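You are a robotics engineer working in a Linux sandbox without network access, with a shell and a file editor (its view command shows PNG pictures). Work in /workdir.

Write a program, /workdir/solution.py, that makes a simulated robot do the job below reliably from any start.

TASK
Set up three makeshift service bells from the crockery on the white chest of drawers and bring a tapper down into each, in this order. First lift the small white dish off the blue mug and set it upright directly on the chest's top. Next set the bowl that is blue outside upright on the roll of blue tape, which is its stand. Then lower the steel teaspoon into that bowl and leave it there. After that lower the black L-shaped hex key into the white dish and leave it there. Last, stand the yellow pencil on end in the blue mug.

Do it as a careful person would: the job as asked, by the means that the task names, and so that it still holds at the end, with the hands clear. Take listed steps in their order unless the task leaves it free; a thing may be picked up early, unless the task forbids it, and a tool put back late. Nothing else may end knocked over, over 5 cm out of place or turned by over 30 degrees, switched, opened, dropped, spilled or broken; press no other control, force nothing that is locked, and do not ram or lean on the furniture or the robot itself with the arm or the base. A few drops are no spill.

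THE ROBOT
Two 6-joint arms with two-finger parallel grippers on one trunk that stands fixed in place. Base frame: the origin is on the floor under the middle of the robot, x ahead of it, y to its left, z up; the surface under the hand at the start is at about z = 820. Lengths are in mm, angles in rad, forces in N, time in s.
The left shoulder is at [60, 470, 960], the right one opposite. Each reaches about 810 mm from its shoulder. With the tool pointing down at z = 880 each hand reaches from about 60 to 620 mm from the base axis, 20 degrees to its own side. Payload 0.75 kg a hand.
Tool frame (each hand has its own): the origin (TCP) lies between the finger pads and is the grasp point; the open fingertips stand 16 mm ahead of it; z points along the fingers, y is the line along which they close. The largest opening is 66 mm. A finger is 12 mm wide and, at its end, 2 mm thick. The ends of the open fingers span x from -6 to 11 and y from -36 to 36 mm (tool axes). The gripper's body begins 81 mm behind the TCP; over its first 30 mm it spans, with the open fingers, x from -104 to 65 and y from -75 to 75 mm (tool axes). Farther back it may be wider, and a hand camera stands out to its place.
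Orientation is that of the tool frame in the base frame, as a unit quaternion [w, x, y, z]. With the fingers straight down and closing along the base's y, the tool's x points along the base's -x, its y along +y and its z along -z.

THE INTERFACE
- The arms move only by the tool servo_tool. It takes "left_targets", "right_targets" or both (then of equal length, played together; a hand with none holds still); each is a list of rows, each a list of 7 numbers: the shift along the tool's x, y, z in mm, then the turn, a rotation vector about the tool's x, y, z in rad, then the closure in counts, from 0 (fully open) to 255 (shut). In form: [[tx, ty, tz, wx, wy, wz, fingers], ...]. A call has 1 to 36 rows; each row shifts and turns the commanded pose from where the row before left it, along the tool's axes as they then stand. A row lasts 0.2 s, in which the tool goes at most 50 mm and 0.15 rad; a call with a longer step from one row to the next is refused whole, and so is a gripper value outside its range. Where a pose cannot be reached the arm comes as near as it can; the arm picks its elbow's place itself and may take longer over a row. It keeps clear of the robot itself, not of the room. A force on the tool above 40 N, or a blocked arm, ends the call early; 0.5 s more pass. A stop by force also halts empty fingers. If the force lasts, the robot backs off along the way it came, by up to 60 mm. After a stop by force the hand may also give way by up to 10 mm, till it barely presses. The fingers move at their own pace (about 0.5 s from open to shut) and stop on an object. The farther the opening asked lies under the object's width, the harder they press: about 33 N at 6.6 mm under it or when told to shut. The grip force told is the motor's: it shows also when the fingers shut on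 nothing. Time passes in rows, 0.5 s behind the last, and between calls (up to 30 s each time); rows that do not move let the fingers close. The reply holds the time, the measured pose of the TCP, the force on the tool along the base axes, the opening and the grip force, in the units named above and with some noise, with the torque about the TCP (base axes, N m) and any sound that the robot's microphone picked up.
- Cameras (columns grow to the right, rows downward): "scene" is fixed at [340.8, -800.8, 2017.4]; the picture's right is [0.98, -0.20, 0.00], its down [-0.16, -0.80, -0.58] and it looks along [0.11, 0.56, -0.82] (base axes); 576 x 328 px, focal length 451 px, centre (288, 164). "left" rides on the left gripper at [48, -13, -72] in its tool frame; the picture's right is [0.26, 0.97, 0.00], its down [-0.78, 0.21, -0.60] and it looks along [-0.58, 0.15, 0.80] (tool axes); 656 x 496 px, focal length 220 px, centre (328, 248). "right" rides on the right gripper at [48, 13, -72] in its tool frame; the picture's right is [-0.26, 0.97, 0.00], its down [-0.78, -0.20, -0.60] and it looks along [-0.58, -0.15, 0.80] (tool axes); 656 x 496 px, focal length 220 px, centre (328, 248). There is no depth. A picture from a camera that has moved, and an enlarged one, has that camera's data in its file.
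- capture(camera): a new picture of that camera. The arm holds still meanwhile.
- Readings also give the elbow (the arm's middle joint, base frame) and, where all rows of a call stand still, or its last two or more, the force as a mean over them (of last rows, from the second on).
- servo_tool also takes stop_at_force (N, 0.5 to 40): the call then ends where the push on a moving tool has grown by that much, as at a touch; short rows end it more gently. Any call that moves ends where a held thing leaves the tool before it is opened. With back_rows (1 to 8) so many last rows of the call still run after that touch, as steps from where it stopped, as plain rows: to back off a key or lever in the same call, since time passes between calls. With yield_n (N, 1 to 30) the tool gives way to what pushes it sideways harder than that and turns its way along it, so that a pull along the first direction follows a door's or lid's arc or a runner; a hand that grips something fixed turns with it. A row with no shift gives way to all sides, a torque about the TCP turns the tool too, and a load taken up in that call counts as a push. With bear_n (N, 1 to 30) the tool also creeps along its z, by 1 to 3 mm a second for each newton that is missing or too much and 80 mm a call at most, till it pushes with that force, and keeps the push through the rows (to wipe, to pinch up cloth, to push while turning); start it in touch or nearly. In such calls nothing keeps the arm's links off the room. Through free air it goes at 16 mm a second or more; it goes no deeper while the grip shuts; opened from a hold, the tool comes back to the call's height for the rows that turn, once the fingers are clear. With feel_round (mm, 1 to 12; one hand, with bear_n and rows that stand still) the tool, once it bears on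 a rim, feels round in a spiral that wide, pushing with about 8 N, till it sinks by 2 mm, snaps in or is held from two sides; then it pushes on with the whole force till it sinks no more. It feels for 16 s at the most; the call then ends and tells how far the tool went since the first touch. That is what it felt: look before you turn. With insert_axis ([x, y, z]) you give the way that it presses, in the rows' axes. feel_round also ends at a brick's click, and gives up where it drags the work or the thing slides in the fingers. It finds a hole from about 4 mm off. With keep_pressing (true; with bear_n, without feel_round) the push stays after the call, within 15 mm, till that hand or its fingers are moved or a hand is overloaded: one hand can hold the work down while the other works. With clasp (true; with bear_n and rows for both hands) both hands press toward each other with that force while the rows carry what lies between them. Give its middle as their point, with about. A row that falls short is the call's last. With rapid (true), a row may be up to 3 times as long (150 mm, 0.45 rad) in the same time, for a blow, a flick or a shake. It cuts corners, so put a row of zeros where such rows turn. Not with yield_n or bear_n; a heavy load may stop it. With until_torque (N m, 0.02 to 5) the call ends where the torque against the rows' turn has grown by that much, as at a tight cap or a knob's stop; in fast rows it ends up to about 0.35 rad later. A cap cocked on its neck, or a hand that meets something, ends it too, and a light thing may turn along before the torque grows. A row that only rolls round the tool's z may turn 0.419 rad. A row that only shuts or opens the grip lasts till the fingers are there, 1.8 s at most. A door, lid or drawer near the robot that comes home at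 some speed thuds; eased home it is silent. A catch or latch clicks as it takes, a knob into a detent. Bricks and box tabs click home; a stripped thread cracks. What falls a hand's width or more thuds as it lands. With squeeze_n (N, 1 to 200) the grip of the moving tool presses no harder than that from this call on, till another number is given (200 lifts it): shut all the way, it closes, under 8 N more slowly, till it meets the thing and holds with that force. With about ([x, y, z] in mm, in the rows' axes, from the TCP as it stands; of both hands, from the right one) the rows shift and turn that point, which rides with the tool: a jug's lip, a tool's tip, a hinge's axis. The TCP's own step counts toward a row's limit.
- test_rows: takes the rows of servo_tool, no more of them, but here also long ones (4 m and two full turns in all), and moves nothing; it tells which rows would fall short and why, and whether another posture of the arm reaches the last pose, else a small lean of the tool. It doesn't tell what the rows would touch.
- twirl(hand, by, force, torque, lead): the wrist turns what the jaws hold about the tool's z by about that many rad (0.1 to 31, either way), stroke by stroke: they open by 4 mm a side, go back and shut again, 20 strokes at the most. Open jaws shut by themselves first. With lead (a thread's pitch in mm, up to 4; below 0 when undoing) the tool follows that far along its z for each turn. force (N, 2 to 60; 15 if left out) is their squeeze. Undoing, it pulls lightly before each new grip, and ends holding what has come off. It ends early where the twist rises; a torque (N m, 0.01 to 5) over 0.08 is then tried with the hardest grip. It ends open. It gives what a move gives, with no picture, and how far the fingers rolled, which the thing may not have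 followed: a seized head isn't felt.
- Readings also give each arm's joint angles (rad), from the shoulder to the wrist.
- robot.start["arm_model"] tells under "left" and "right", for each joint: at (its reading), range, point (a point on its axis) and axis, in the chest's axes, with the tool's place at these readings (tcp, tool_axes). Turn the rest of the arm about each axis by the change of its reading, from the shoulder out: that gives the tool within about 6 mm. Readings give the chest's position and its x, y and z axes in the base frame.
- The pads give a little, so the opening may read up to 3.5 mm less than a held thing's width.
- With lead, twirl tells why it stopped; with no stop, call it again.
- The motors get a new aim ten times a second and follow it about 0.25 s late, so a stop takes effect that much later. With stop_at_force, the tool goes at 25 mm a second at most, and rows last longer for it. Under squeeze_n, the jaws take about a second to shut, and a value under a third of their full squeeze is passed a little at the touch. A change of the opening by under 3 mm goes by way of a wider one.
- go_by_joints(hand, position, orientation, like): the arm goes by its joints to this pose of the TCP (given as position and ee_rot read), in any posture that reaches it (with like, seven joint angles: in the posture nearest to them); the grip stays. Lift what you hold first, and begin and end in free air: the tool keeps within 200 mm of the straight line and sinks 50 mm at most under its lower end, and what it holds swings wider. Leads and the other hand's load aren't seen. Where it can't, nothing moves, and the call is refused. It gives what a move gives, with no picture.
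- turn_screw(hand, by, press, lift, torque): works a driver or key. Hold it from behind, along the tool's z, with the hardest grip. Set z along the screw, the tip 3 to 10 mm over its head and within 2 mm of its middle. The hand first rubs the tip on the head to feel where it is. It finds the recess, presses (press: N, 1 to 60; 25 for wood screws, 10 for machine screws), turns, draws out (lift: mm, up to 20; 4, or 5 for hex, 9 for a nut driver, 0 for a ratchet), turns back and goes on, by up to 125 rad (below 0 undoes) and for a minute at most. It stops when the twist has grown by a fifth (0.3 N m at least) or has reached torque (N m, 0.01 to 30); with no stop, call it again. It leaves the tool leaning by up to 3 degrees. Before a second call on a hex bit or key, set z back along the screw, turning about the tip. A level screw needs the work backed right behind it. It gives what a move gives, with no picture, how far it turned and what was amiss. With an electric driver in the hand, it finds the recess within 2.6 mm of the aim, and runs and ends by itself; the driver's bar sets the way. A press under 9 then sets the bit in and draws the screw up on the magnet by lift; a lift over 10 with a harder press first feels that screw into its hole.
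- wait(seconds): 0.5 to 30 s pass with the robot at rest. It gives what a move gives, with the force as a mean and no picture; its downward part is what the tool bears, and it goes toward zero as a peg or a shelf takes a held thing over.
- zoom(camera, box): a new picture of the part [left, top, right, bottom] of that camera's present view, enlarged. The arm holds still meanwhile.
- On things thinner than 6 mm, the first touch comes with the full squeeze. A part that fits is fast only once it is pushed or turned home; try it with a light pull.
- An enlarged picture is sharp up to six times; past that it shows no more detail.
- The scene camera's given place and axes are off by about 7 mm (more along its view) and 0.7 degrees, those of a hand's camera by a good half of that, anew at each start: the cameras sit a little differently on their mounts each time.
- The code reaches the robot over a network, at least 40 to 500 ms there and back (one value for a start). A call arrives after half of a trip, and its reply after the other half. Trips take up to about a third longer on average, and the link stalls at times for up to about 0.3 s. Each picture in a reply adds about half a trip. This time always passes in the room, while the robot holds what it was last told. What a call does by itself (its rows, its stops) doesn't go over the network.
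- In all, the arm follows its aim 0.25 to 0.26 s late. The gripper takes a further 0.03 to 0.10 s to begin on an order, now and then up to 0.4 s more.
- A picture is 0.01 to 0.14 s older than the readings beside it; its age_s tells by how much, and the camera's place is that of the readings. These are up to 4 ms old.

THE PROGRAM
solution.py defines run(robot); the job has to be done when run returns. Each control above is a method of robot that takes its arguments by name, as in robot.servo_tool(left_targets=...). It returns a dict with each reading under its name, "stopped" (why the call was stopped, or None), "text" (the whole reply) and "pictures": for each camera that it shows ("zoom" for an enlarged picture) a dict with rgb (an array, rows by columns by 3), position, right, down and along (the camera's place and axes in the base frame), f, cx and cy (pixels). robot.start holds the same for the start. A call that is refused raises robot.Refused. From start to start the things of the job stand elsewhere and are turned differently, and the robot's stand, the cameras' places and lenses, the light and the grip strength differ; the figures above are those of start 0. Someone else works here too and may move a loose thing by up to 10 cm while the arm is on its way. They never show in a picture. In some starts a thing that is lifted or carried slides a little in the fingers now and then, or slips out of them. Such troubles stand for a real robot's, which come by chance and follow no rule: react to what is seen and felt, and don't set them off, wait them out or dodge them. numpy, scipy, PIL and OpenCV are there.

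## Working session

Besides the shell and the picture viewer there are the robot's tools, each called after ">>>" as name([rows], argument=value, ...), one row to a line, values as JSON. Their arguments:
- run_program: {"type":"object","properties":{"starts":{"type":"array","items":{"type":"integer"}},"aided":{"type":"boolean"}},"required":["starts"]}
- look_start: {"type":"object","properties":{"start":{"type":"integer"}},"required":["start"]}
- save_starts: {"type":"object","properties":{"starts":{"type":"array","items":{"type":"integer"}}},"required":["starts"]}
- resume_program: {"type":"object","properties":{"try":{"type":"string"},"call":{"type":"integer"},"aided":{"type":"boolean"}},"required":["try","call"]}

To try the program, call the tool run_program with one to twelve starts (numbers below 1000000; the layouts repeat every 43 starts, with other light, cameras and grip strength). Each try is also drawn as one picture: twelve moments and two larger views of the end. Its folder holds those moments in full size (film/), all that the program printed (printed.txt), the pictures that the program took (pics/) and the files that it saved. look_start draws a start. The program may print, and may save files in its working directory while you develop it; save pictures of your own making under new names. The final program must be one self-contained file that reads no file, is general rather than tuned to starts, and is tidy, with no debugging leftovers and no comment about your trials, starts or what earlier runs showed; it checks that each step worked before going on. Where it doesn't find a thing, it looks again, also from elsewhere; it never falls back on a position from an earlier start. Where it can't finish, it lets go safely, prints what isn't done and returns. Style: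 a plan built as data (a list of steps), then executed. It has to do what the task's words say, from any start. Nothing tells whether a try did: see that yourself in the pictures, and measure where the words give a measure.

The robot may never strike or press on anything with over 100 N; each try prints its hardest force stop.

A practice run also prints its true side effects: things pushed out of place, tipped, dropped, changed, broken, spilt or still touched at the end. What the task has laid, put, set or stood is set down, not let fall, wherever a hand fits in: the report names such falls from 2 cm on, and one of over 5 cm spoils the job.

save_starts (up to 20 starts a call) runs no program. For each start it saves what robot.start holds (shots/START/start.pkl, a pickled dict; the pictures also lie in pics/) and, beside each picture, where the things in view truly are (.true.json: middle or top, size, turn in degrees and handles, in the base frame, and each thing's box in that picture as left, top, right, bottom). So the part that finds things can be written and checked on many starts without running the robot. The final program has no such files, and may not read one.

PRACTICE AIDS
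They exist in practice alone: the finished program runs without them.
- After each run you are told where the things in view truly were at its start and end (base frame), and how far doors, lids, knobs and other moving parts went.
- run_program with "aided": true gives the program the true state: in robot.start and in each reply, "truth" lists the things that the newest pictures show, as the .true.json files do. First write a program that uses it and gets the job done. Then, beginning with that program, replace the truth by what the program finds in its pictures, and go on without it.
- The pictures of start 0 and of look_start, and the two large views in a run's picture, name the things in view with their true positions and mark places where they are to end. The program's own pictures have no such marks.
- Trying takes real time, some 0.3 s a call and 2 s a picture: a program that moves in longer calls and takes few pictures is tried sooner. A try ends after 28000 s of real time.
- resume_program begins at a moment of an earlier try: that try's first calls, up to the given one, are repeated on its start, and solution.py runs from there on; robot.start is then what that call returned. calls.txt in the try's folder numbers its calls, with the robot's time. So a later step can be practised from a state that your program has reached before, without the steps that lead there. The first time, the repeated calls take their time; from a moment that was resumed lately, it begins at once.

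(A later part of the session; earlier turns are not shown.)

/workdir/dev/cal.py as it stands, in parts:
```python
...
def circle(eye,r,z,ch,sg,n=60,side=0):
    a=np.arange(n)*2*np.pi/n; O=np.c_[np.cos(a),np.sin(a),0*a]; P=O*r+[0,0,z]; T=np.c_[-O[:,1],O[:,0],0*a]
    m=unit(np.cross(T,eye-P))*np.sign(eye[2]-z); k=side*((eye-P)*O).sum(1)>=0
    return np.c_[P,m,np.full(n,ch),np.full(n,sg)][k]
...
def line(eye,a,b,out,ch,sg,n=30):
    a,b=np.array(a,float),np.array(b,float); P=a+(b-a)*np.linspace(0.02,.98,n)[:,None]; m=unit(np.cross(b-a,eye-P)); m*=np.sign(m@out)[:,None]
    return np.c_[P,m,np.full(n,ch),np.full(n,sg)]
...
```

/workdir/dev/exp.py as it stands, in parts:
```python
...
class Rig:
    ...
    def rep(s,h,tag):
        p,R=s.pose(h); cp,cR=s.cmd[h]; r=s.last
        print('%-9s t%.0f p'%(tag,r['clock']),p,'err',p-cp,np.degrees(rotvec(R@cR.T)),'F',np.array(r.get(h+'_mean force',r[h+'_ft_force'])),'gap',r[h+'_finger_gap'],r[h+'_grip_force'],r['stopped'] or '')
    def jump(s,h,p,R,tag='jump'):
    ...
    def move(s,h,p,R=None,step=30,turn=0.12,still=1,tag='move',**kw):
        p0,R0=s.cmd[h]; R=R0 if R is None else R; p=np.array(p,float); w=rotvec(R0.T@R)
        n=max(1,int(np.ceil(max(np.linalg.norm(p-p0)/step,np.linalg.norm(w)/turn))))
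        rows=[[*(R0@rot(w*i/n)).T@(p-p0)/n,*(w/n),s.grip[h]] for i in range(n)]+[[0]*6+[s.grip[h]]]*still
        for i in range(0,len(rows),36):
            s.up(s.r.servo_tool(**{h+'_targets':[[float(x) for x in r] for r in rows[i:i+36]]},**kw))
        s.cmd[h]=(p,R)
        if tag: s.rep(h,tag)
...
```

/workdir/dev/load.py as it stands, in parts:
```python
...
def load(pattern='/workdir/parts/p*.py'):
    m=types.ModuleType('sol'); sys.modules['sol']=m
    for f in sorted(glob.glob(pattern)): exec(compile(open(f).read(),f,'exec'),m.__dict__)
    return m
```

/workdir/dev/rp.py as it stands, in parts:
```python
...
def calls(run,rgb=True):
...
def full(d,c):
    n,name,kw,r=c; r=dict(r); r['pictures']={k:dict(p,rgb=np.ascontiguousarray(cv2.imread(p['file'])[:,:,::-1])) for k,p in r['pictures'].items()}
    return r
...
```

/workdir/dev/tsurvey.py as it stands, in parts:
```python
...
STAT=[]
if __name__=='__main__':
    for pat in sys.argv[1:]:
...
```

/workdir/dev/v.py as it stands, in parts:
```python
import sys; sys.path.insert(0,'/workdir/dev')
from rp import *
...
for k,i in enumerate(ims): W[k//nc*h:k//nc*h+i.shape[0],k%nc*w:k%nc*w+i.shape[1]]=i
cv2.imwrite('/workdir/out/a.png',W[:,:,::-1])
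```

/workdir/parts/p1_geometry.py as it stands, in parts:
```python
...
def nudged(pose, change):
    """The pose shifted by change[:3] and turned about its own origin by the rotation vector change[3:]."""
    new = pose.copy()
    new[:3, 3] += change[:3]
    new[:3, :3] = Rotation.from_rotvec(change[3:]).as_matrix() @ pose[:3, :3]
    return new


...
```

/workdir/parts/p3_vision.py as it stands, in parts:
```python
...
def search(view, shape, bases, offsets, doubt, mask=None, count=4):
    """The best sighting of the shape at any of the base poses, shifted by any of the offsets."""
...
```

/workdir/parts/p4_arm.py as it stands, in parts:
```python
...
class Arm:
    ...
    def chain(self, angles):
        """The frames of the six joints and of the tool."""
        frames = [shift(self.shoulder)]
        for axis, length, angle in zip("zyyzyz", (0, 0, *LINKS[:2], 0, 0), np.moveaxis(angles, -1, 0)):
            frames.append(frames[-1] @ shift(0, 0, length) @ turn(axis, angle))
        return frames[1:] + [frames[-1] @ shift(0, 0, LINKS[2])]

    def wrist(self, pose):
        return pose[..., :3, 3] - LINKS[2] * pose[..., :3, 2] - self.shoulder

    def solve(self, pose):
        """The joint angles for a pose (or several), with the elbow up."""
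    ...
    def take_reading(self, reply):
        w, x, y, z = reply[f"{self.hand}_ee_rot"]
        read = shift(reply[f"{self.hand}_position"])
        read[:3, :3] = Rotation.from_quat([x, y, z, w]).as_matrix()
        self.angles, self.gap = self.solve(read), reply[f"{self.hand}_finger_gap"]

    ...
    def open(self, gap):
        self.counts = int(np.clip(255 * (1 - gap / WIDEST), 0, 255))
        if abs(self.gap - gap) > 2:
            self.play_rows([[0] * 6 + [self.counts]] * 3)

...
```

```bash
cd /workdir && cat > dev/bw.py <<'E'
import sys,glob,re
for d in sys.argv[1:]:
    on=False; print('==',d)
    for l in open('/workdir/runs/%s/notes.txt'%d):
        w=l.split()
        if w[1]=='MOVE':
            if on: print('    ->',re.search(r'bowl [^|]*',tr)[0],re.search(r'tape [^|]*',tr)[0],'MAP',re.search(r'bowl [^|]*',mp)[0])
            on='bowl' in l and 'None' in l
        if w[1]=='TRUTH': tr=l
        if w[1]=='MAP': mp=l
        if on and w[1] in('MOVE','shut','load','release','STOP','SETBACK') or on and 'find tape' in l: print(re.sub(r' +',' ',l.rstrip())[:130])
E
python dev/bw.py 013_start2 013_start7 013_start11 013_start8
```

```text
== 013_start2
 87 MOVE bowl left 1.4 None tilt 47
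 99 shut 10.3 [-0.4 -0.1 -3.8 0.3 0.2 0.1] @ [565 -60] z[814 900] y143 t5
 101 STOP stopped in row 3 (left hand): the force on the tool passed its limit at 40 N (the readings 558.5256090043404
 104 load bowl 0.94 0.30 [-5.5 -3.9 2.2 1.9 -3.8 -1.8] gap 10.0 @ [569 -60] z[862 943] y145 t4
 105 STOP stopped in row 4 (left hand): the force on the tool passed its limit at 40 N (the readings 538.3450482576155
 107 load bowl 0.93 0.30 [-3.2 -1.6 1. 0.8 -1.3 -1.5] gap 9.5 @ [551 94] z[863 934] y161 t1
 107 find tape 0.00/0.13/0.10 [0. 0. 0. 0. 0. 0.] @ [551 94] z[863 934] y161 t1
 110 find tape 0.02/0.44/0.10 [ 0.5 -0. 0. 0. 0. 0. ] @ [551 94] z[863 934] y161 t1
 112 load bowl 0.92 0.31 [-0.2 0.1 0.4 -0.2 -0.1 -0.1] gap 9.5 @ [551 95] z[870 939] y160 t0
 113 load bowl 0.95 0.30 [-0.2 -0. 0.2 -0.1 -0.1 -0.1] gap 9.5 @ [551 95] z[870 940] y160 t0
 123 release [ 0.4 -1.2 6.3 -0.3 -0.4 0. ] @ [552 95] z[840 920] y161 t3
    -> bowl [552  93 879] y161 t0  tape [542 138 832] y37 t0  MAP bowl [555 107 838] t0 
 133 MOVE bowl left 0.0 None tilt 18
 149 shut 9.8 [-1.8 -3.2 -3.2 -0.5 0.4 -0. ] @ [552 93] z[845 913] y161 t0
 151 load bowl 0.95 0.47 [ 1.1 -1.1 -6.6 1.2 -0.9 -1.1] gap 9.8 @ [551 92] z[883 959] y160 t2
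 153 load bowl 0.93 0.47 [-0.4 -0.1 -0. 0.1 -0.1 0.1] gap 9.7 @ [537 134] z[889 962] y159 t2
 153 find tape 1.00/0.34/0.60 [ 0.1 -0. -0.1 -0.1 -0. 0. ] @ [537 134] z[889 962] y159 t2
 156 find tape 1.00/0.62/0.93 [ 3.2 -5.8 0.1 -0. -0. 0. ] @ [537 135] z[889 962] y159 t2
 161 load bowl 0.93 0.48 [-0. -0. 0.2 0.1 0. 0. ] gap 9.7 @ [542 139] z[867 942] y161 t2
 165 load bowl 0.92 0.48 [0. 0. 0.1 0. 0. 0. ] gap 9.8 @ [542 138] z[870 944] y160 t2
 175 release [-0.6 -5.4 5. -1.1 -0. 0. ] @ [540 134] z[841 917] y160 t2
    -> bowl [542 137 874] y161 t10  tape [542 137 832] y37 t0  MAP bowl [540 140 841] t10 
 181 MOVE bowl left 0.0 None tilt 19
 193 shut 9.7 [-0.1 -1.2 -1.5 0.1 -0. 0.2] @ [543 137] z[824 924] y161 t10
 196 load bowl 0.77 0.60 [-0.6 -1.4 -1.4 1.7 0.3 0.6] gap 9.7 @ [542 136] z[868 970] y160 t11
 198 load bowl 0.81 0.59 [-0.3 0.4 0. -0.1 -0.3 -0. ] gap 9.7 @ [540 135] z[882 955] y161 t2
 198 find tape 0.99/0.32/0.60 [-0.1 0.1 0.2 0. 0. -0. ] @ [540 135] z[882 955] y161 t2
 201 find tape 1.00/0.57/0.90 [-0.2 -0.2 0.1 -0. -0. -0. ] @ [540 134] z[883 955] y161 t2
 206 load bowl 0.84 0.59 [-0.1 -0.2 0.1 0.2 -0. 0. ] gap 9.7 @ [542 138] z[864 934] y161 t0
 208 load bowl 0.85 0.59 [-0. -0.1 0.1 0. 0. 0. ] gap 9.7 @ [543 136] z[868 938] y161 t1
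 219 release [-0.2 -2.6 1.1 -0.3 0. -0.1] @ [542 134] z[835 906] y161 t1
    -> bowl [542 134 871] y161 t1  tape [542 134 832] y37 t0  MAP bowl [543 142 836] t0 
== 013_start7
 59 MOVE bowl left 0.8 None tilt 34
 73 shut 10.0 [ 0.6 0.6 -2.2 0.2 0.1 -0.4] @ [655 111] z[818 893] y95 t2
 76 load bowl 0.91 0.26 [-3. -4.9 -1.6 1.9 1.3 -3.2] gap 9.9 @ [652 110] z[858 936] y95 t3
 80 load bowl 0.95 0.24 [-1.6 -1.3 2.8 -0.1 -0.8 -0.7] gap 9.9 @ [624 388] z[900 973] y124 t1
 80 find tape 1.00/0.20/0.87 [-0.1 -0. 0. 0. 0. 0. ] @ [624 388] z[900 973] y124 t1
 83 find tape 1.00/0.73/0.94 [-0.1 -0.4 0.1 0. -0. -0. ] @ [624 388] z[900 972] y124 t1
 87 load bowl 0.94 0.24 [-0.2 -0. 0.2 -0. -0.1 -0. ] gap 9.9 @ [628 390] z[869 940] y123 t1
 88 load bowl 0.94 0.24 [-0. -0. 0.1 -0. -0. -0. ] gap 9.9 @ [628 390] z[869 940] y123 t1
 98 release [-0.5 0.3 5.8 -0.3 -0.4 0.3] @ [629 393] z[843 917] y124 t2
    -> bowl [629 391 873] y124 t10  tape [629 391 832] y-126 t0  MAP bowl [630 392 840] t10

 104 MOVE bowl left 0.0 None tilt 10
 124 shut 11.0 [-2.2 1.4 -3.8 0.2 0.5 -0.1] @ [627 391] z[824 923] y124 t9
 127 load bowl 0.96 0.56 [-1.2 -3.6 -1.2 4.1 0.3 1.1] gap 10.9 @ [623 390] z[857 972] y122 t14
 129 load bowl 0.95 0.56 [-0.3 -0.2 -0.3 0.2 -0.2 0. ] gap 10.9 @ [623 391] z[883 959] y124 t2
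 129 find tape 0.99/0.34/0.60 [-0.2 0.1 0.2 0. 0. 0.1] @ [623 391] z[883 959] y124 t2
 132 find tape 1.00/0.68/0.94 [-7.1 0.1 0.1 0. -0. 0. ] @ [623 391] z[883 959] y124 t2
 134 load bowl 0.96 0.56 [0. 0. 0.2 0. 0.1 0. ] gap 10.9 @ [621 391] z[869 939] y125 t1
 135 load bowl 0.96 0.56 [ 0. 0. 0.1 -0. 0. 0. ] gap 10.9 @ [621 391] z[869 939] y125 t1
 145 release [-3.2 -1.5 0.6 -0.3 0.7 -0.1] @ [619 390] z[835 906] y125 t1
    -> bowl [619 390 871] y125 t1  tape [619 391 832] y-127 t0  MAP bowl [624 388 837] t0

== 013_start11
 62 MOVE bowl left 0.5 None tilt 34
 76 shut 10.7 [-0.9 -1.1 -0.3 0.1 0.2 -0. ] @ [606 58] z[819 890] y93 t1
 79 load bowl 0.96 0.26 [-2.7 -4.2 2.1 0.5 0.2 -2.3] gap 10.7 @ [606 61] z[861 934] y93 t1
 81 load bowl 1.00 0.26 [-0.5 -0.2 0.5 0. -0.1 -0.3] gap 10.6 @ [622 238] z[882 960] y91 t3
 81 find tape 1.00/0.16/0.60 [-0. 0. 0.1 0. 0. 0. ] @ [622 238] z[882 960] y91 t3
 87 find tape 1.00/0.55/0.90 [-0.4 -0.8 0. -0. 0. -0. ] @ [621 238] z[883 961] y91 t3
 91 load bowl 1.00 0.26 [ 0. -0.1 -0.2 0.1 0. -0. ] gap 10.6 @ [626 236] z[872 943] y92 t1
 92 load bowl 1.00 0.26 [-0. -0. 0. -0. -0. -0.] gap 10.6 @ [626 236] z[873 943] y92 t1
 102 release [-0.4 2.1 4.4 -0.1 -0. 0.6] @ [628 241] z[843 918] y95 t3
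    -> bowl [626 239 874] y94 t10  tape [626 239 832] y19 t0  MAP bowl [626 244 839] t10 
 111 MOVE bowl left 0.0 None tilt 11
 123 shut 10.4 [ 0. 1.5 -2.4 0.3 -0.2 0. ] @ [628 241] z[823 924] y96 t10
 126 load bowl 0.95 0.50 [ 0.9 -0.4 -2.9 0.8 -1.1 -1.1] gap 10.4 @ [625 241] z[862 968] y97 t11
 128 load bowl 0.91 0.50 [ 0. 0.2 0.3 0. -0. 0. ] gap 10.4 @ [620 241] z[882 957] y96 t2
 128 find tape 1.00/0.20/0.60 [ 0.3 0.2 0. -0. 0. -0. ] @ [620 241] z[882 957] y96 t2
 134 find tape 1.00/0.51/0.89 [-0. 3.6 0.1 -0. 0. 0. ] @ [619 241] z[883 957] y96 t2
 138 load bowl 0.93 0.51 [-0.1 -0.1 0. 0.1 -0.1 0. ] gap 10.4 @ [625 242] z[870 941] y96 t1
 139 load bowl 0.91 0.51 [ 0.1 0.2 0.3 -0.1 0. 0. ] gap 10.4 @ [625 241] z[870 941] y96 t1
 150 release [-2.7 -0.9 -1.1 -0.6 0.4 0. ] @ [623 243] z[834 908] y97 t2
    -> bowl [622 243 871] y97 t2  tape [622 243 832] y21 t0  MAP bowl [623 241 837] t0

== 013_start8
 98 MOVE bowl left 2.1 None tilt 47
 100 SETBACK the bowl is not where it was @ [ 549 -142] z[820 888] y172 t0
    -> bowl [ 549 -142  854] y172 t0  tape [541 102 832] y-29 t0  MAP bowl [ 549 -141  820] t0 
 162 MOVE bowl left 1.7 None tilt 47
 180 shut 12.0 [-1. 0.2 -5.1 0.6 0.3 -0.4] @ [565 -59] z[817 894] y-164 t2
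 183 load bowl 0.76 0.34 [-18.9 8.8 23.8 -9.4 -14.5 0.5] gap 11.9 @ [576 -58] z[837 951] y-160 t16
 185 load bowl 1.00 0.29 [10.9 0.5 -9. 1.9 1.8 6.6] gap 12.0 @ [520 99] z[877 964] y-125 t6
 185 find tape 1.00/0.09/0.60 [-0.3 -0.3 0. 0. -0. -0. ] @ [520 99] z[877 964] y-125 t6
 189 find tape 0.99/0.41/0.60 [-0. -0.6 0. -0. 0. 0. ] @ [520 99] z[877 964] y-125 t6
 194 load bowl 1.00 0.29 [ 1.1 0.4 -1.4 0.1 0.4 0.6] gap 12.0 @ [537 103] z[864 935] y-118 t1
 196 load bowl 1.00 0.28 [ 0.2 0.1 -0.3 -0. 0. 0.2] gap 12.0 @ [539 104] z[867 937] y-117 t1
 213 release [ 2.5 1.3 -15.1 -0.2 -0.6 -0. ] @ [548 108] z[814 936] y-112 t16
    -> bowl [548 108 875] y-112 t16  tape [546 110 832] y-22 t0  MAP bowl [554 101 843] t16 
 233 MOVE bowl left 0.0 None tilt 31
 251 shut 10.1 [ 0.1 -1.3 -0.5 -0. -0.2 -0.2] @ [549 109] z[813 937] y-111 t16
 254 load bowl 0.97 0.41 [ 1.4 -1.6 -0.3 2. -0.2 -0.7] gap 10.2 @ [547 115] z[854 973] y-110 t15
 256 load bowl 1.00 0.40 [ 0.2 0.1 0.3 -0. 0.1 0. ] gap 10.2 @ [546 117] z[898 972] y-110 t2
 256 find tape 0.99/0.39/0.84 [ 0. -0. -0. -0. -0. 0.] @ [546 117] z[898 972] y-110 t2
 260 find tape 1.00/0.54/0.90 [-0.2 2.5 0. 0. -0. 0. ] @ [546 116] z[898 972] y-110 t2
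 265 load bowl 0.97 0.40 [-0.1 0.1 0.2 0. -0. 0.1] gap 10.2 @ [546 113] z[867 938] y-111 t1
 269 load bowl 0.97 0.40 [-0. -0. 0. 0. -0. 0.] gap 10.2 @ [546 114] z[873 942] y-111 t0
 283 release [ 0.3 2.3 -5.7 0.5 -0.2 -0.1] @ [547 118] z[828 917] y-109 t6
    -> bowl [548 118 870] y-110 t1  tape [548 118 832] y-22 t0  MAP bowl [548 119 837] t0 
```

```bash
cd /workdir && cat > /tmp/ld.py <<'E'
import sys; sys.path.insert(0,'/workdir/dev')
from rp import *; from load import load
S=load(); S.note=lambda *a:None
np.set_printoptions(precision=2,suppress=True,linewidth=220)
class F: pass
def rows(run):
    d,C=calls(run); f=F(); f.start=C[0][3]; arms={h:S.Arm(f,h) for h in('left','right')}
    for n,name,kw,r in C:
        if name!='servo_tool': continue
        h='left' if 'left_targets' in kw else 'right'; a=arms[h]; q0=a.angles.copy(); a0=a.aim.copy(); a.take_reading(r); P=a.chain(a.aim)[-1]
        for t in kw[h+'_targets']: P=P@S.nudged(np.eye(4),np.array(t[:6]))
        a.aim=a.angles if r['stopped'] else a.solve(P)
        fr=a.chain(a.angles); arm=[np.cross(fr[k][:3,'xyz'.index('zyyzyz'[k])],fr[-1][:3,3]-fr[k][:3,3])[2]/1000 for k in range(6)]
        yield dict(run=run,n=n,h=h,q0=q0,q=a.angles.copy(),a0=a0,aim=a.aim.copy(),gap=r[h+'_finger_gap'],grip=r[h+'_grip_force'],stop=bool(r['stopped']),lever=np.array(arm),rows=len(kw[h+'_targets']),z=fr[-1][2,3],F=r[h+'_ft_force'],D=np.linalg.norm(a.wrist(fr[-1])))
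if __name__=='__main__':
    R=[x for d in sorted(glob.glob('/workdir/runs/013_*')) for x in rows(os.path.basename(d))]
    pickle.dump(R,open('/tmp/ld.pkl','wb'))
    import matplotlib; matplotlib.use('Agg'); import matplotlib.pyplot as plt
    fig,ax=plt.subplots(2,6,figsize=(18,8))
    for j in range(6):
        for row,sel in enumerate((lambda x:x['grip']<5,lambda x:x['grip']>15 and x['gap']>8.5)):
            X=[x for x in R if sel(x) and not x['stop'] and x['z']>850]
            dq=np.array([x['q'][j]-x['q0'][j] for x in X])*57.3; L=np.array([x['aim'][j]-x['q'][j] for x in X])*57.3
            ax[row,j].scatter(np.arcsinh(dq*5),L,s=4,c=[int(x['run'].split('start')[1]) for x in X],cmap='tab20'); ax[row,j].grid(); ax[row,j].set_ylim(-2,2)
    plt.tight_layout(); plt.savefig('/workdir/out/a.png',dpi=75)
E
python /tmp/ld.py 2>&1 | tail -3
```

```text
    import matplotlib; matplotlib.use('Agg'); import matplotlib.pyplot as plt
    ^^^^^^^^^^^^^^^^^
ModuleNotFoundError: No module named 'matplotlib'
```

```bash
cd /workdir && cat > dev/plot.py <<'E'
import numpy as np,cv2
COL=[(228,26,28),(55,126,184),(77,175,74),(152,78,163),(255,127,0),(0,0,0),(166,86,40),(247,129,191),(120,120,120),(0,200,200),(200,200,0),(0,0,160)]
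def scatter(x,y,c=None,xl=None,yl=None,w=260,h=300,title=''):
    im=np.full((h,w,3),255,np.uint8); x=np.asarray(x); y=np.asarray(y); xl=xl or (x.min(),x.max()); yl=yl or (y.min(),y.max())
    P=lambda a,b:(int((a-xl[0])/(xl[1]-xl[0])*(w-1)),int((yl[1]-b)/(yl[1]-yl[0])*(h-1)))
    for b in np.linspace(*yl,9): cv2.line(im,P(xl[0],b),P(xl[1],b),(225,)*3); cv2.putText(im,'%.2g'%b,(2,P(0,b)[1]+4),0,0.35,(0,0,0))
    for a in np.linspace(*xl,5): cv2.line(im,P(a,yl[0]),P(a,yl[1]),(225,)*3); cv2.putText(im,'%.3g'%a,(P(a,0)[0]-12,h-4),0,0.35,(0,0,0))
    for k,(a,b) in enumerate(zip(x,y)): cv2.circle(im,P(a,b),1,COL[int(c[k])%12] if c is not None else COL[1],-1)
    cv2.putText(im,title,(40,14),0,0.45,(0,0,0)); cv2.rectangle(im,(0,0),(w-1,h-1),(0,0,0)); return im
def save(rows,f='/workdir/out/a.png'): cv2.imwrite(f,np.vstack([np.hstack(r) for r in rows])[:,:,::-1])
E
cat > /tmp/ld2.py <<'E'
import sys; sys.path.insert(0,'/workdir/dev'); from plot import *; import pickle
R=pickle.load(open('/tmp/ld.pkl','rb')); runs=sorted({x['run'] for x in R}); out=[]
for sel in (lambda x:x['grip']<5,lambda x:x['grip']>15 and x['gap']>8.5):
    X=[x for x in R if sel(x) and not x['stop'] and x['z']>850]; row=[]
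    for j in range(6):
        dq=np.array([x['q'][j]-x['q0'][j] for x in X])*57.3; L=np.array([x['aim'][j]-x['q'][j] for x in X])*57.3
        row.append(scatter(np.arcsinh(dq*5),L,[runs.index(x['run']) for x in X],(-6,6),(-2,2),215,330,'j%d'%(j+1)))
    out.append(row)
save(out)
E
python /tmp/ld2.py
```

```text
(no output)
```

View /workdir/out/a.png

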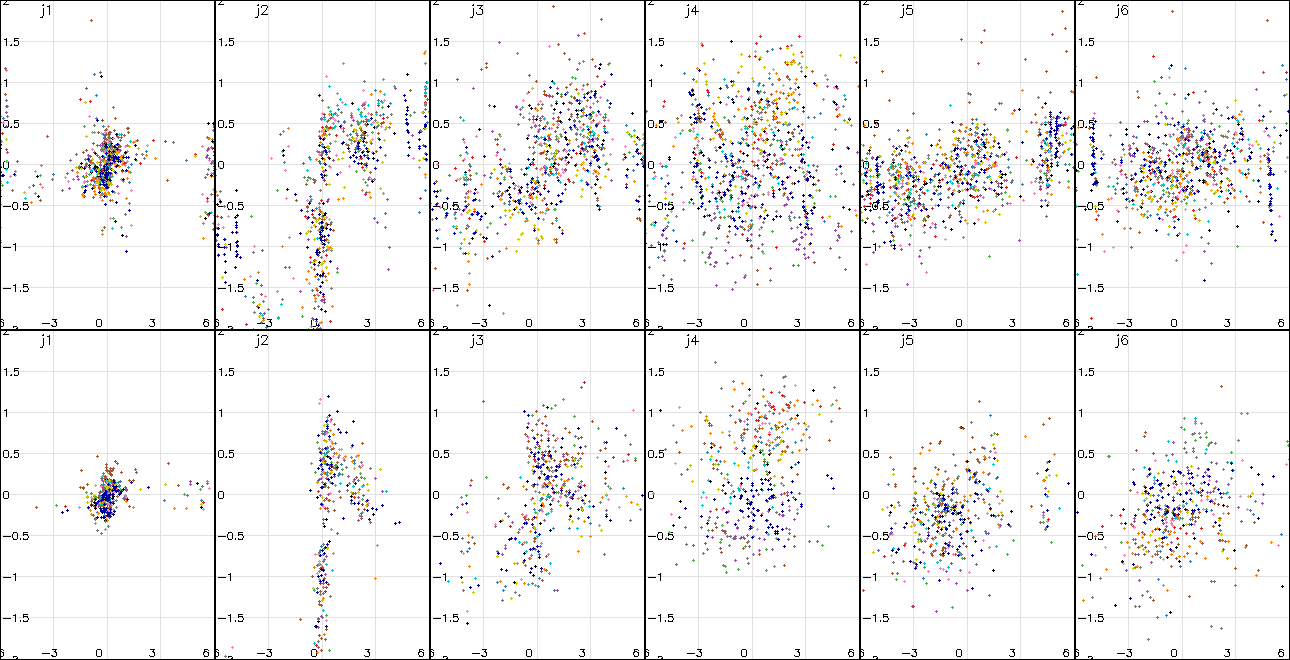

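```bash
cd /workdir && cat > /tmp/ld3.py <<'E'
import pickle,numpy as np,itertools
np.set_printoptions(precision=2,suppress=True,linewidth=220)
R=pickle.load(open('/tmp/ld.pkl','rb')); D=57.3
# mark calls near contact: 2-row calls in the 6 before a change of grip
for i,x in enumerate(R):
    x['free']=not x['stop']
for i,x in enumerate(R[1:],1):
    if abs(x['grip']-R[i-1]['grip'])>12 and x['h']==R[i-1]['h']:
        for y in R[max(0,i-5):i+1]: y['free']=False
for name,sel in (('empty',lambda x:x['grip']<5),('slim/dish',lambda x:x['grip']>15 and x['gap']<8),('bowl',lambda x:x['grip']>15 and x['gap']>8.5)):
  for lo,hi in((300,450),(450,530),(530,600)):
    o=[]
    for j in range(6):
        for s in(-1,1):
            L=[(x['aim'][j]-x['q'][j])*D for x in R if x['free'] and sel(x) and lo<x['D']<hi and s*(x['q'][j]-x['q0'][j])*D>0.3]
            o.append('%5.2f~%.2f'%(np.median(L),np.std(L)) if len(L)>3 else '     -    ')
    print('%-9s'%name,lo,' '.join(o[:6]),'|',' '.join(o[8:10]))
def ev(share,half,thr=0.12):
    E=[[] for _ in range(6)]; E2=[[] for _ in range(6)]; st={}
    for x in R:
        s=st.setdefault((x['run'],x['h']),dict(L=np.array([-half,half])+[0,-.55,-.1,0,-.1,0],last=np.zeros(6)))
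        if not x['free']: continue
        dq=(x['q']-x['q0'])*D; lead=(x['aim']-x['q'])*D
        for j in range(6):
            if abs(dq[j])>thr:
                k=int(dq[j]>0); d=lead[j]-s['L'][k,j]
                if abs(dq).max()<12: (E if s['last'][j]*dq[j]<0 else E2)[j].append(d)
                s['L'][k,j]+=d; s['L'][1-k,j]+=share*d; s['last'][j]=dq[j]
    return np.array([np.sqrt(np.mean(np.square(e))) for e in E]),np.array([np.mean(np.abs(e)) for e in E]),np.array([np.mean(np.abs(e)) for e in E2])
for share in(0,.5,.8,1):
    for k in (0.6,1,1.3): 
        if share==1 or k==1: print(share,k,*ev(share,k*np.array([.15,1.,.45,.12,.15,.18])))
E
python /tmp/ld3.py
```

```text
empty     300  0.23~0.40 -0.30~0.37 -0.80~0.49  0.57~0.22 -0.59~0.28  0.10~0.33 | -0.14~0.23  0.37~0.40
empty     450 -0.14~0.17  0.14~0.16 -1.82~0.40  0.40~0.32 -0.48~0.46  0.51~0.39 | -0.14~0.37  0.22~0.40
empty     530 -0.14~0.22  0.15~0.18 -2.30~0.49  0.18~0.47 -0.42~0.61  0.39~0.54 | -0.35~0.37 -0.02~0.32
slim/dish 300 -0.05~0.20  0.03~0.11 -1.42~0.58  0.41~0.48 -0.46~0.13  0.29~0.30 | -0.37~0.16  0.05~0.19
slim/dish 450 -0.14~1.02  0.03~0.78 -1.83~2.17  0.45~0.39 -0.31~0.42  0.35~1.33 | -0.24~0.43  0.06~0.28
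slim/dish 530 -0.21~1.30  0.05~0.53 -2.37~2.06  0.17~1.55 -0.16~2.13  0.57~1.30 | -0.38~0.63  0.04~1.13
bowl      300      -          -          -      0.31~0.24      -      0.10~0.30 | -0.26~0.24      -    
bowl      450  0.07~0.16  0.10~0.15 -2.67~0.30  0.01~0.22 -0.53~0.41  0.10~0.36 | -0.28~0.38 -0.20~0.43
bowl      530      -      0.06~0.14 -2.98~0.42 -0.20~0.33 -0.70~0.59  0.16~0.46 | -0.66~0.39 -0.16~0.39
0 1 [0.4  1.29 0.78 0.45 0.48 0.48] [0.26 0.91 0.48 0.31 0.35 0.36] [0.16 0.25 0.34 0.24 0.25 0.27]
0.5 1 [0.35 1.11 0.77 0.4  0.47 0.46] [0.26 0.88 0.45 0.29 0.35 0.34] [0.16 0.25 0.34 0.24 0.25 0.27]
0.8 1 [0.29 0.98 0.71 0.36 0.44 0.45] [0.24 0.82 0.43 0.27 0.33 0.32] [0.16 0.25 0.34 0.24 0.25 0.27]
1 0.6 [0.15 1.28 0.63 0.31 0.41 0.42] [0.11 1.17 0.42 0.23 0.32 0.3 ] [0.16 0.25 0.34 0.24 0.25 0.27]
1 1 [0.18 0.76 0.7  0.33 0.41 0.46] [0.14 0.58 0.5  0.24 0.33 0.34] [0.16 0.25 0.34 0.24 0.25 0.27]
1 1.3 [0.24 0.79 0.85 0.36 0.44 0.52] [0.2  0.55 0.68 0.27 0.35 0.4 ] [0.16 0.25 0.34 0.24 0.25 0.27]
```

```bash
cd /workdir && cat > /tmp/ja.py <<'E'
import sys; sys.path.insert(0,'/tmp')
from ld import *
for run in ('013_start7','013_start11'):
  d,C=calls(run); f=F(); f.start=C[0][3]
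  for h,s in (('left',-1),('right',1)):
    a=S.Arm(f,h); E=[]; A=[]; B=[]
    for n,name,kw,r in C:
        if h+'_position' not in r: continue
        a.take_reading(r); q=np.array(r[h+'_joint angles']); q=np.array([s*q[0],q[1]+.197,q[3]-.197,s*q[4],q[5],s*q[6]]); A.append(a.angles); B.append(q)
    A,B=np.array(A)*57.3,np.array(B)*57.3; still=np.abs(np.diff(B,axis=0)).max(1)<0.13
    print(run,h,'mean',(A-B).mean(0),'sd',(A-B).std(0),'still sd pose',np.diff(A,axis=0)[still].std(0)/1.41,'joint',np.diff(B,axis=0)[still].std(0)/1.41)
print(r['left_ee_rot'],r['left_position'],r['left_joint angles'])
X=[x for x in pickle.load(open('/tmp/ld.pkl','rb')) if x['run']=='013_start7' and 76<=x['n']<=99]
for x in X: print(x['n'],x['rows'],'daim',(x['aim']-x['a0'])*57.3,'dq',(x['q']-x['q0'])*57.3,'lead',(x['aim']-x['q'])*57.3)
E
python /tmp/ja.py
```

```text
013_start7 left mean [-0.   -0.09  0.09  0.01 -0.   -0.04] sd [0.04 0.05 0.08 0.08 0.09 0.1 ] still sd pose [0.02 0.02 0.02 0.04 0.04 0.04] joint [0.02 0.02 0.02 0.03 0.03 0.02]
013_start7 right mean [ 0.03 -0.09  0.1  -0.03 -0.01  0.08] sd [0.05 0.05 0.05 0.05 0.06 0.07] still sd pose [0.02 0.02 0.01 0.02 0.02 0.02] joint [0.01 0.02 0.01 0.01 0.01 0.01]
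013_start11 left mean [-0.01 -0.09  0.08 -0.01  0.   -0.05] sd [0.05 0.05 0.08 0.1  0.07 0.12] still sd pose [0.02 0.02 0.03 0.03 0.03 0.04] joint [0.01 0.03 0.02 0.02 0.03 0.03]
013_start11 right mean [ 0.12 -0.08  0.07 -0.06  0.04  0.15] sd [0.08 0.05 0.04 0.08 0.04 0.12] still sd pose [0.01 0.01 0.01 0.02 0.02 0.02] joint [0.01 0.02 0.01 0.01 0.01 0.01]Traceback (most recent call last):
  File "/tmp/ja.py", line 12, in <module>
    print(r['left_ee_rot'],r['left_position'],r['left_joint angles'])
          ~^^^^^^^^^^^^^^^
KeyError: 'left_ee_rot'
```

```bash
cd /workdir && cat > /tmp/ja2.py <<'E'
import pickle,numpy as np
np.set_printoptions(precision=2,suppress=True,linewidth=220,floatmode='fixed')
X=[x for x in pickle.load(open('/tmp/ld.pkl','rb')) if x['run']=='013_start7' and (76<=x['n']<=99 or 134<=x['n']<=146)]
for x in X: print(x['n'],x['rows'],'z%.1f'%x['z'],'dq',(x['q']-x['q0'])*57.3,'lead',(x['aim']-x['q'])*57.3)
E
python /tmp/ja2.py; cat start0/pics/000_left.json | head -c 600
```

```text
77 7 z1017.6 dq [-0.03 -8.90 -3.43 -3.22 14.76  5.35] lead [-0.16 -2.78 -1.19  0.35  0.23  0.01]
78 14 z1026.7 dq [ 19.94 -17.98  27.56   8.74  -5.81 -12.94] lead [-0.12 -2.47 -0.12  1.09 -0.16 -0.74]
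79 6 z968.6 dq [ -0.27   1.29   9.99   4.43 -11.55  -7.30] lead [-0.09  0.12 -0.16  0.98 -0.18 -0.65]
84 5 z931.2 dq [ 0.63  2.68  3.69  3.03 -6.22 -2.62] lead [ 0.06  0.31 -0.44  1.10  0.25 -0.84]
85 3 z931.7 dq [-0.08  0.07 -0.19  0.39  0.64 -0.24] lead [-0.10 -0.66 -1.04  0.83  0.03 -0.80]
86 2 z935.9 dq [ 0.02 -0.03 -0.88 -1.28  0.04  0.93] lead [ 0.13 -0.84 -0.75  0.91 -0.36 -0.69]
89 4 z920.7 dq [ 0.12  1.17  1.19  1.13 -1.49 -1.48] lead [ 0.09 -0.14  0.34  1.33 -0.57 -0.90]
90 2 z910.7 dq [-0.15  0.74  1.19  1.99 -1.88 -1.89] lead [-0.01  0.03 -0.04  0.85 -0.36 -0.64]
91 2 z909.8 dq [ 0.11 -0.00  0.03 -0.64  0.04  0.12] lead [ 0.12 -0.87 -0.76  0.06  0.27  0.34]
92 2 z910.7 dq [ 0.05  0.00 -0.33 -0.50  0.66  0.80] lead [ 0.08 -1.29 -0.84  0.76 -0.22 -0.32]
93 3 z909.9 dq [ 0.01  0.02  0.39  0.74 -1.06 -0.70] lead [-0.06  0.28  0.10  1.01 -0.06 -0.70]
94 2 z909.7 dq [-0.03 -0.02  0.21  0.53 -0.40 -0.56] lead [-0.03  0.53  0.07  0.75 -0.01 -0.49]
95 2 z909.3 dq [ 0.02  0.12 -0.05  0.17 -0.18 -0.32] lead [-0.05  0.64  0.29  0.87 -0.16 -0.53]
96 2 z909.1 dq [-0.02  0.03  0.14  0.50 -0.44 -0.70] lead [-0.03  0.84  0.32  0.65 -0.06 -0.19]
97 2 z908.8 dq [ 0.01 -0.02  0.21  0.35 -0.41 -0.55] lead [-0.04  1.10  0.28  0.60  0.01 -0.01]
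98 2 z907.8 dq [ 0.01  0.01  0.00 -0.45  0.42  0.34] lead [-0.05  0.39 -0.23  0.19  0.61  0.74]
99 3 z907.3 dq [ 0.01 -0.01 -0.04 -0.63  0.12  0.82] lead [-0.06  0.40 -0.19  0.82  0.48 -0.08]
136 4 z904.0 dq [ 0.09  1.35  1.26 -0.32 -2.19  0.92] lead [ 0.11  0.04 -0.18  0.77 -0.38 -0.48]
137 2 z894.1 dq [-0.01  0.59  1.20  0.08 -1.78 -0.33] lead [ 0.10  0.32 -0.51  0.83  0.02 -0.62]
138 3 z894.4 dq [ 0.01  0.07 -0.28  0.48  0.62 -0.71] lead [ 0.10 -0.65 -1.09  0.43 -0.11 -0.05]
139 2 z897.2 dq [ 0.04 -0.03 -0.40 -0.97 -0.14  1.00] lead [ 0.05 -0.82 -1.26  0.46 -0.17 -0.23]
140 3 z889.2 dq [ 0.01  0.52  0.74 -0.22 -0.60  0.06] lead [-0.05  0.02 -0.32  0.63 -0.13 -0.22]
141 2 z888.7 dq [-0.02  0.08 -0.02  0.01 -0.06 -0.03] lead [-0.03  0.16 -0.11  0.58 -0.48 -0.14]
142 2 z887.9 dq [-0.14  0.11  0.08  0.32 -0.51 -0.34] lead [ 0.11  0.26  0.00  0.22 -0.37  0.26]
143 2 z887.6 dq [ 0.03  0.02  0.10 -0.17 -0.37  0.24] lead [ 0.08  0.46  0.09  0.35 -0.40  0.07]
144 2 z887.0 dq [-0.00  0.05  0.15  0.02 -0.53 -0.08] lead [ 0.08  0.64  0.12  0.29 -0.28  0.21]
145 2 z886.4 dq [-0.02  0.01 -0.03 -0.02  0.53  0.13] lead [ 0.10 -0.04 -0.40  0.44  0.41 -0.09]
146 3 z885.9 dq [ 0.03  0.00 -0.01 -0.11  0.42  0.01] lead [ 0.07 -0.04 -0.40  0.55 -0.00 -0.09]
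{"position": [262.9, 157.2, 1197.6], "right": [-0.2564, 0.9666, 0.0091], "down": [0.7783, 0.2008, 0.595], "along": [0.5733, 0.1596, -0.8037], "f": 219.5, "cx": 328.0, "cy": 248.0, "age_s": 0.039}
```

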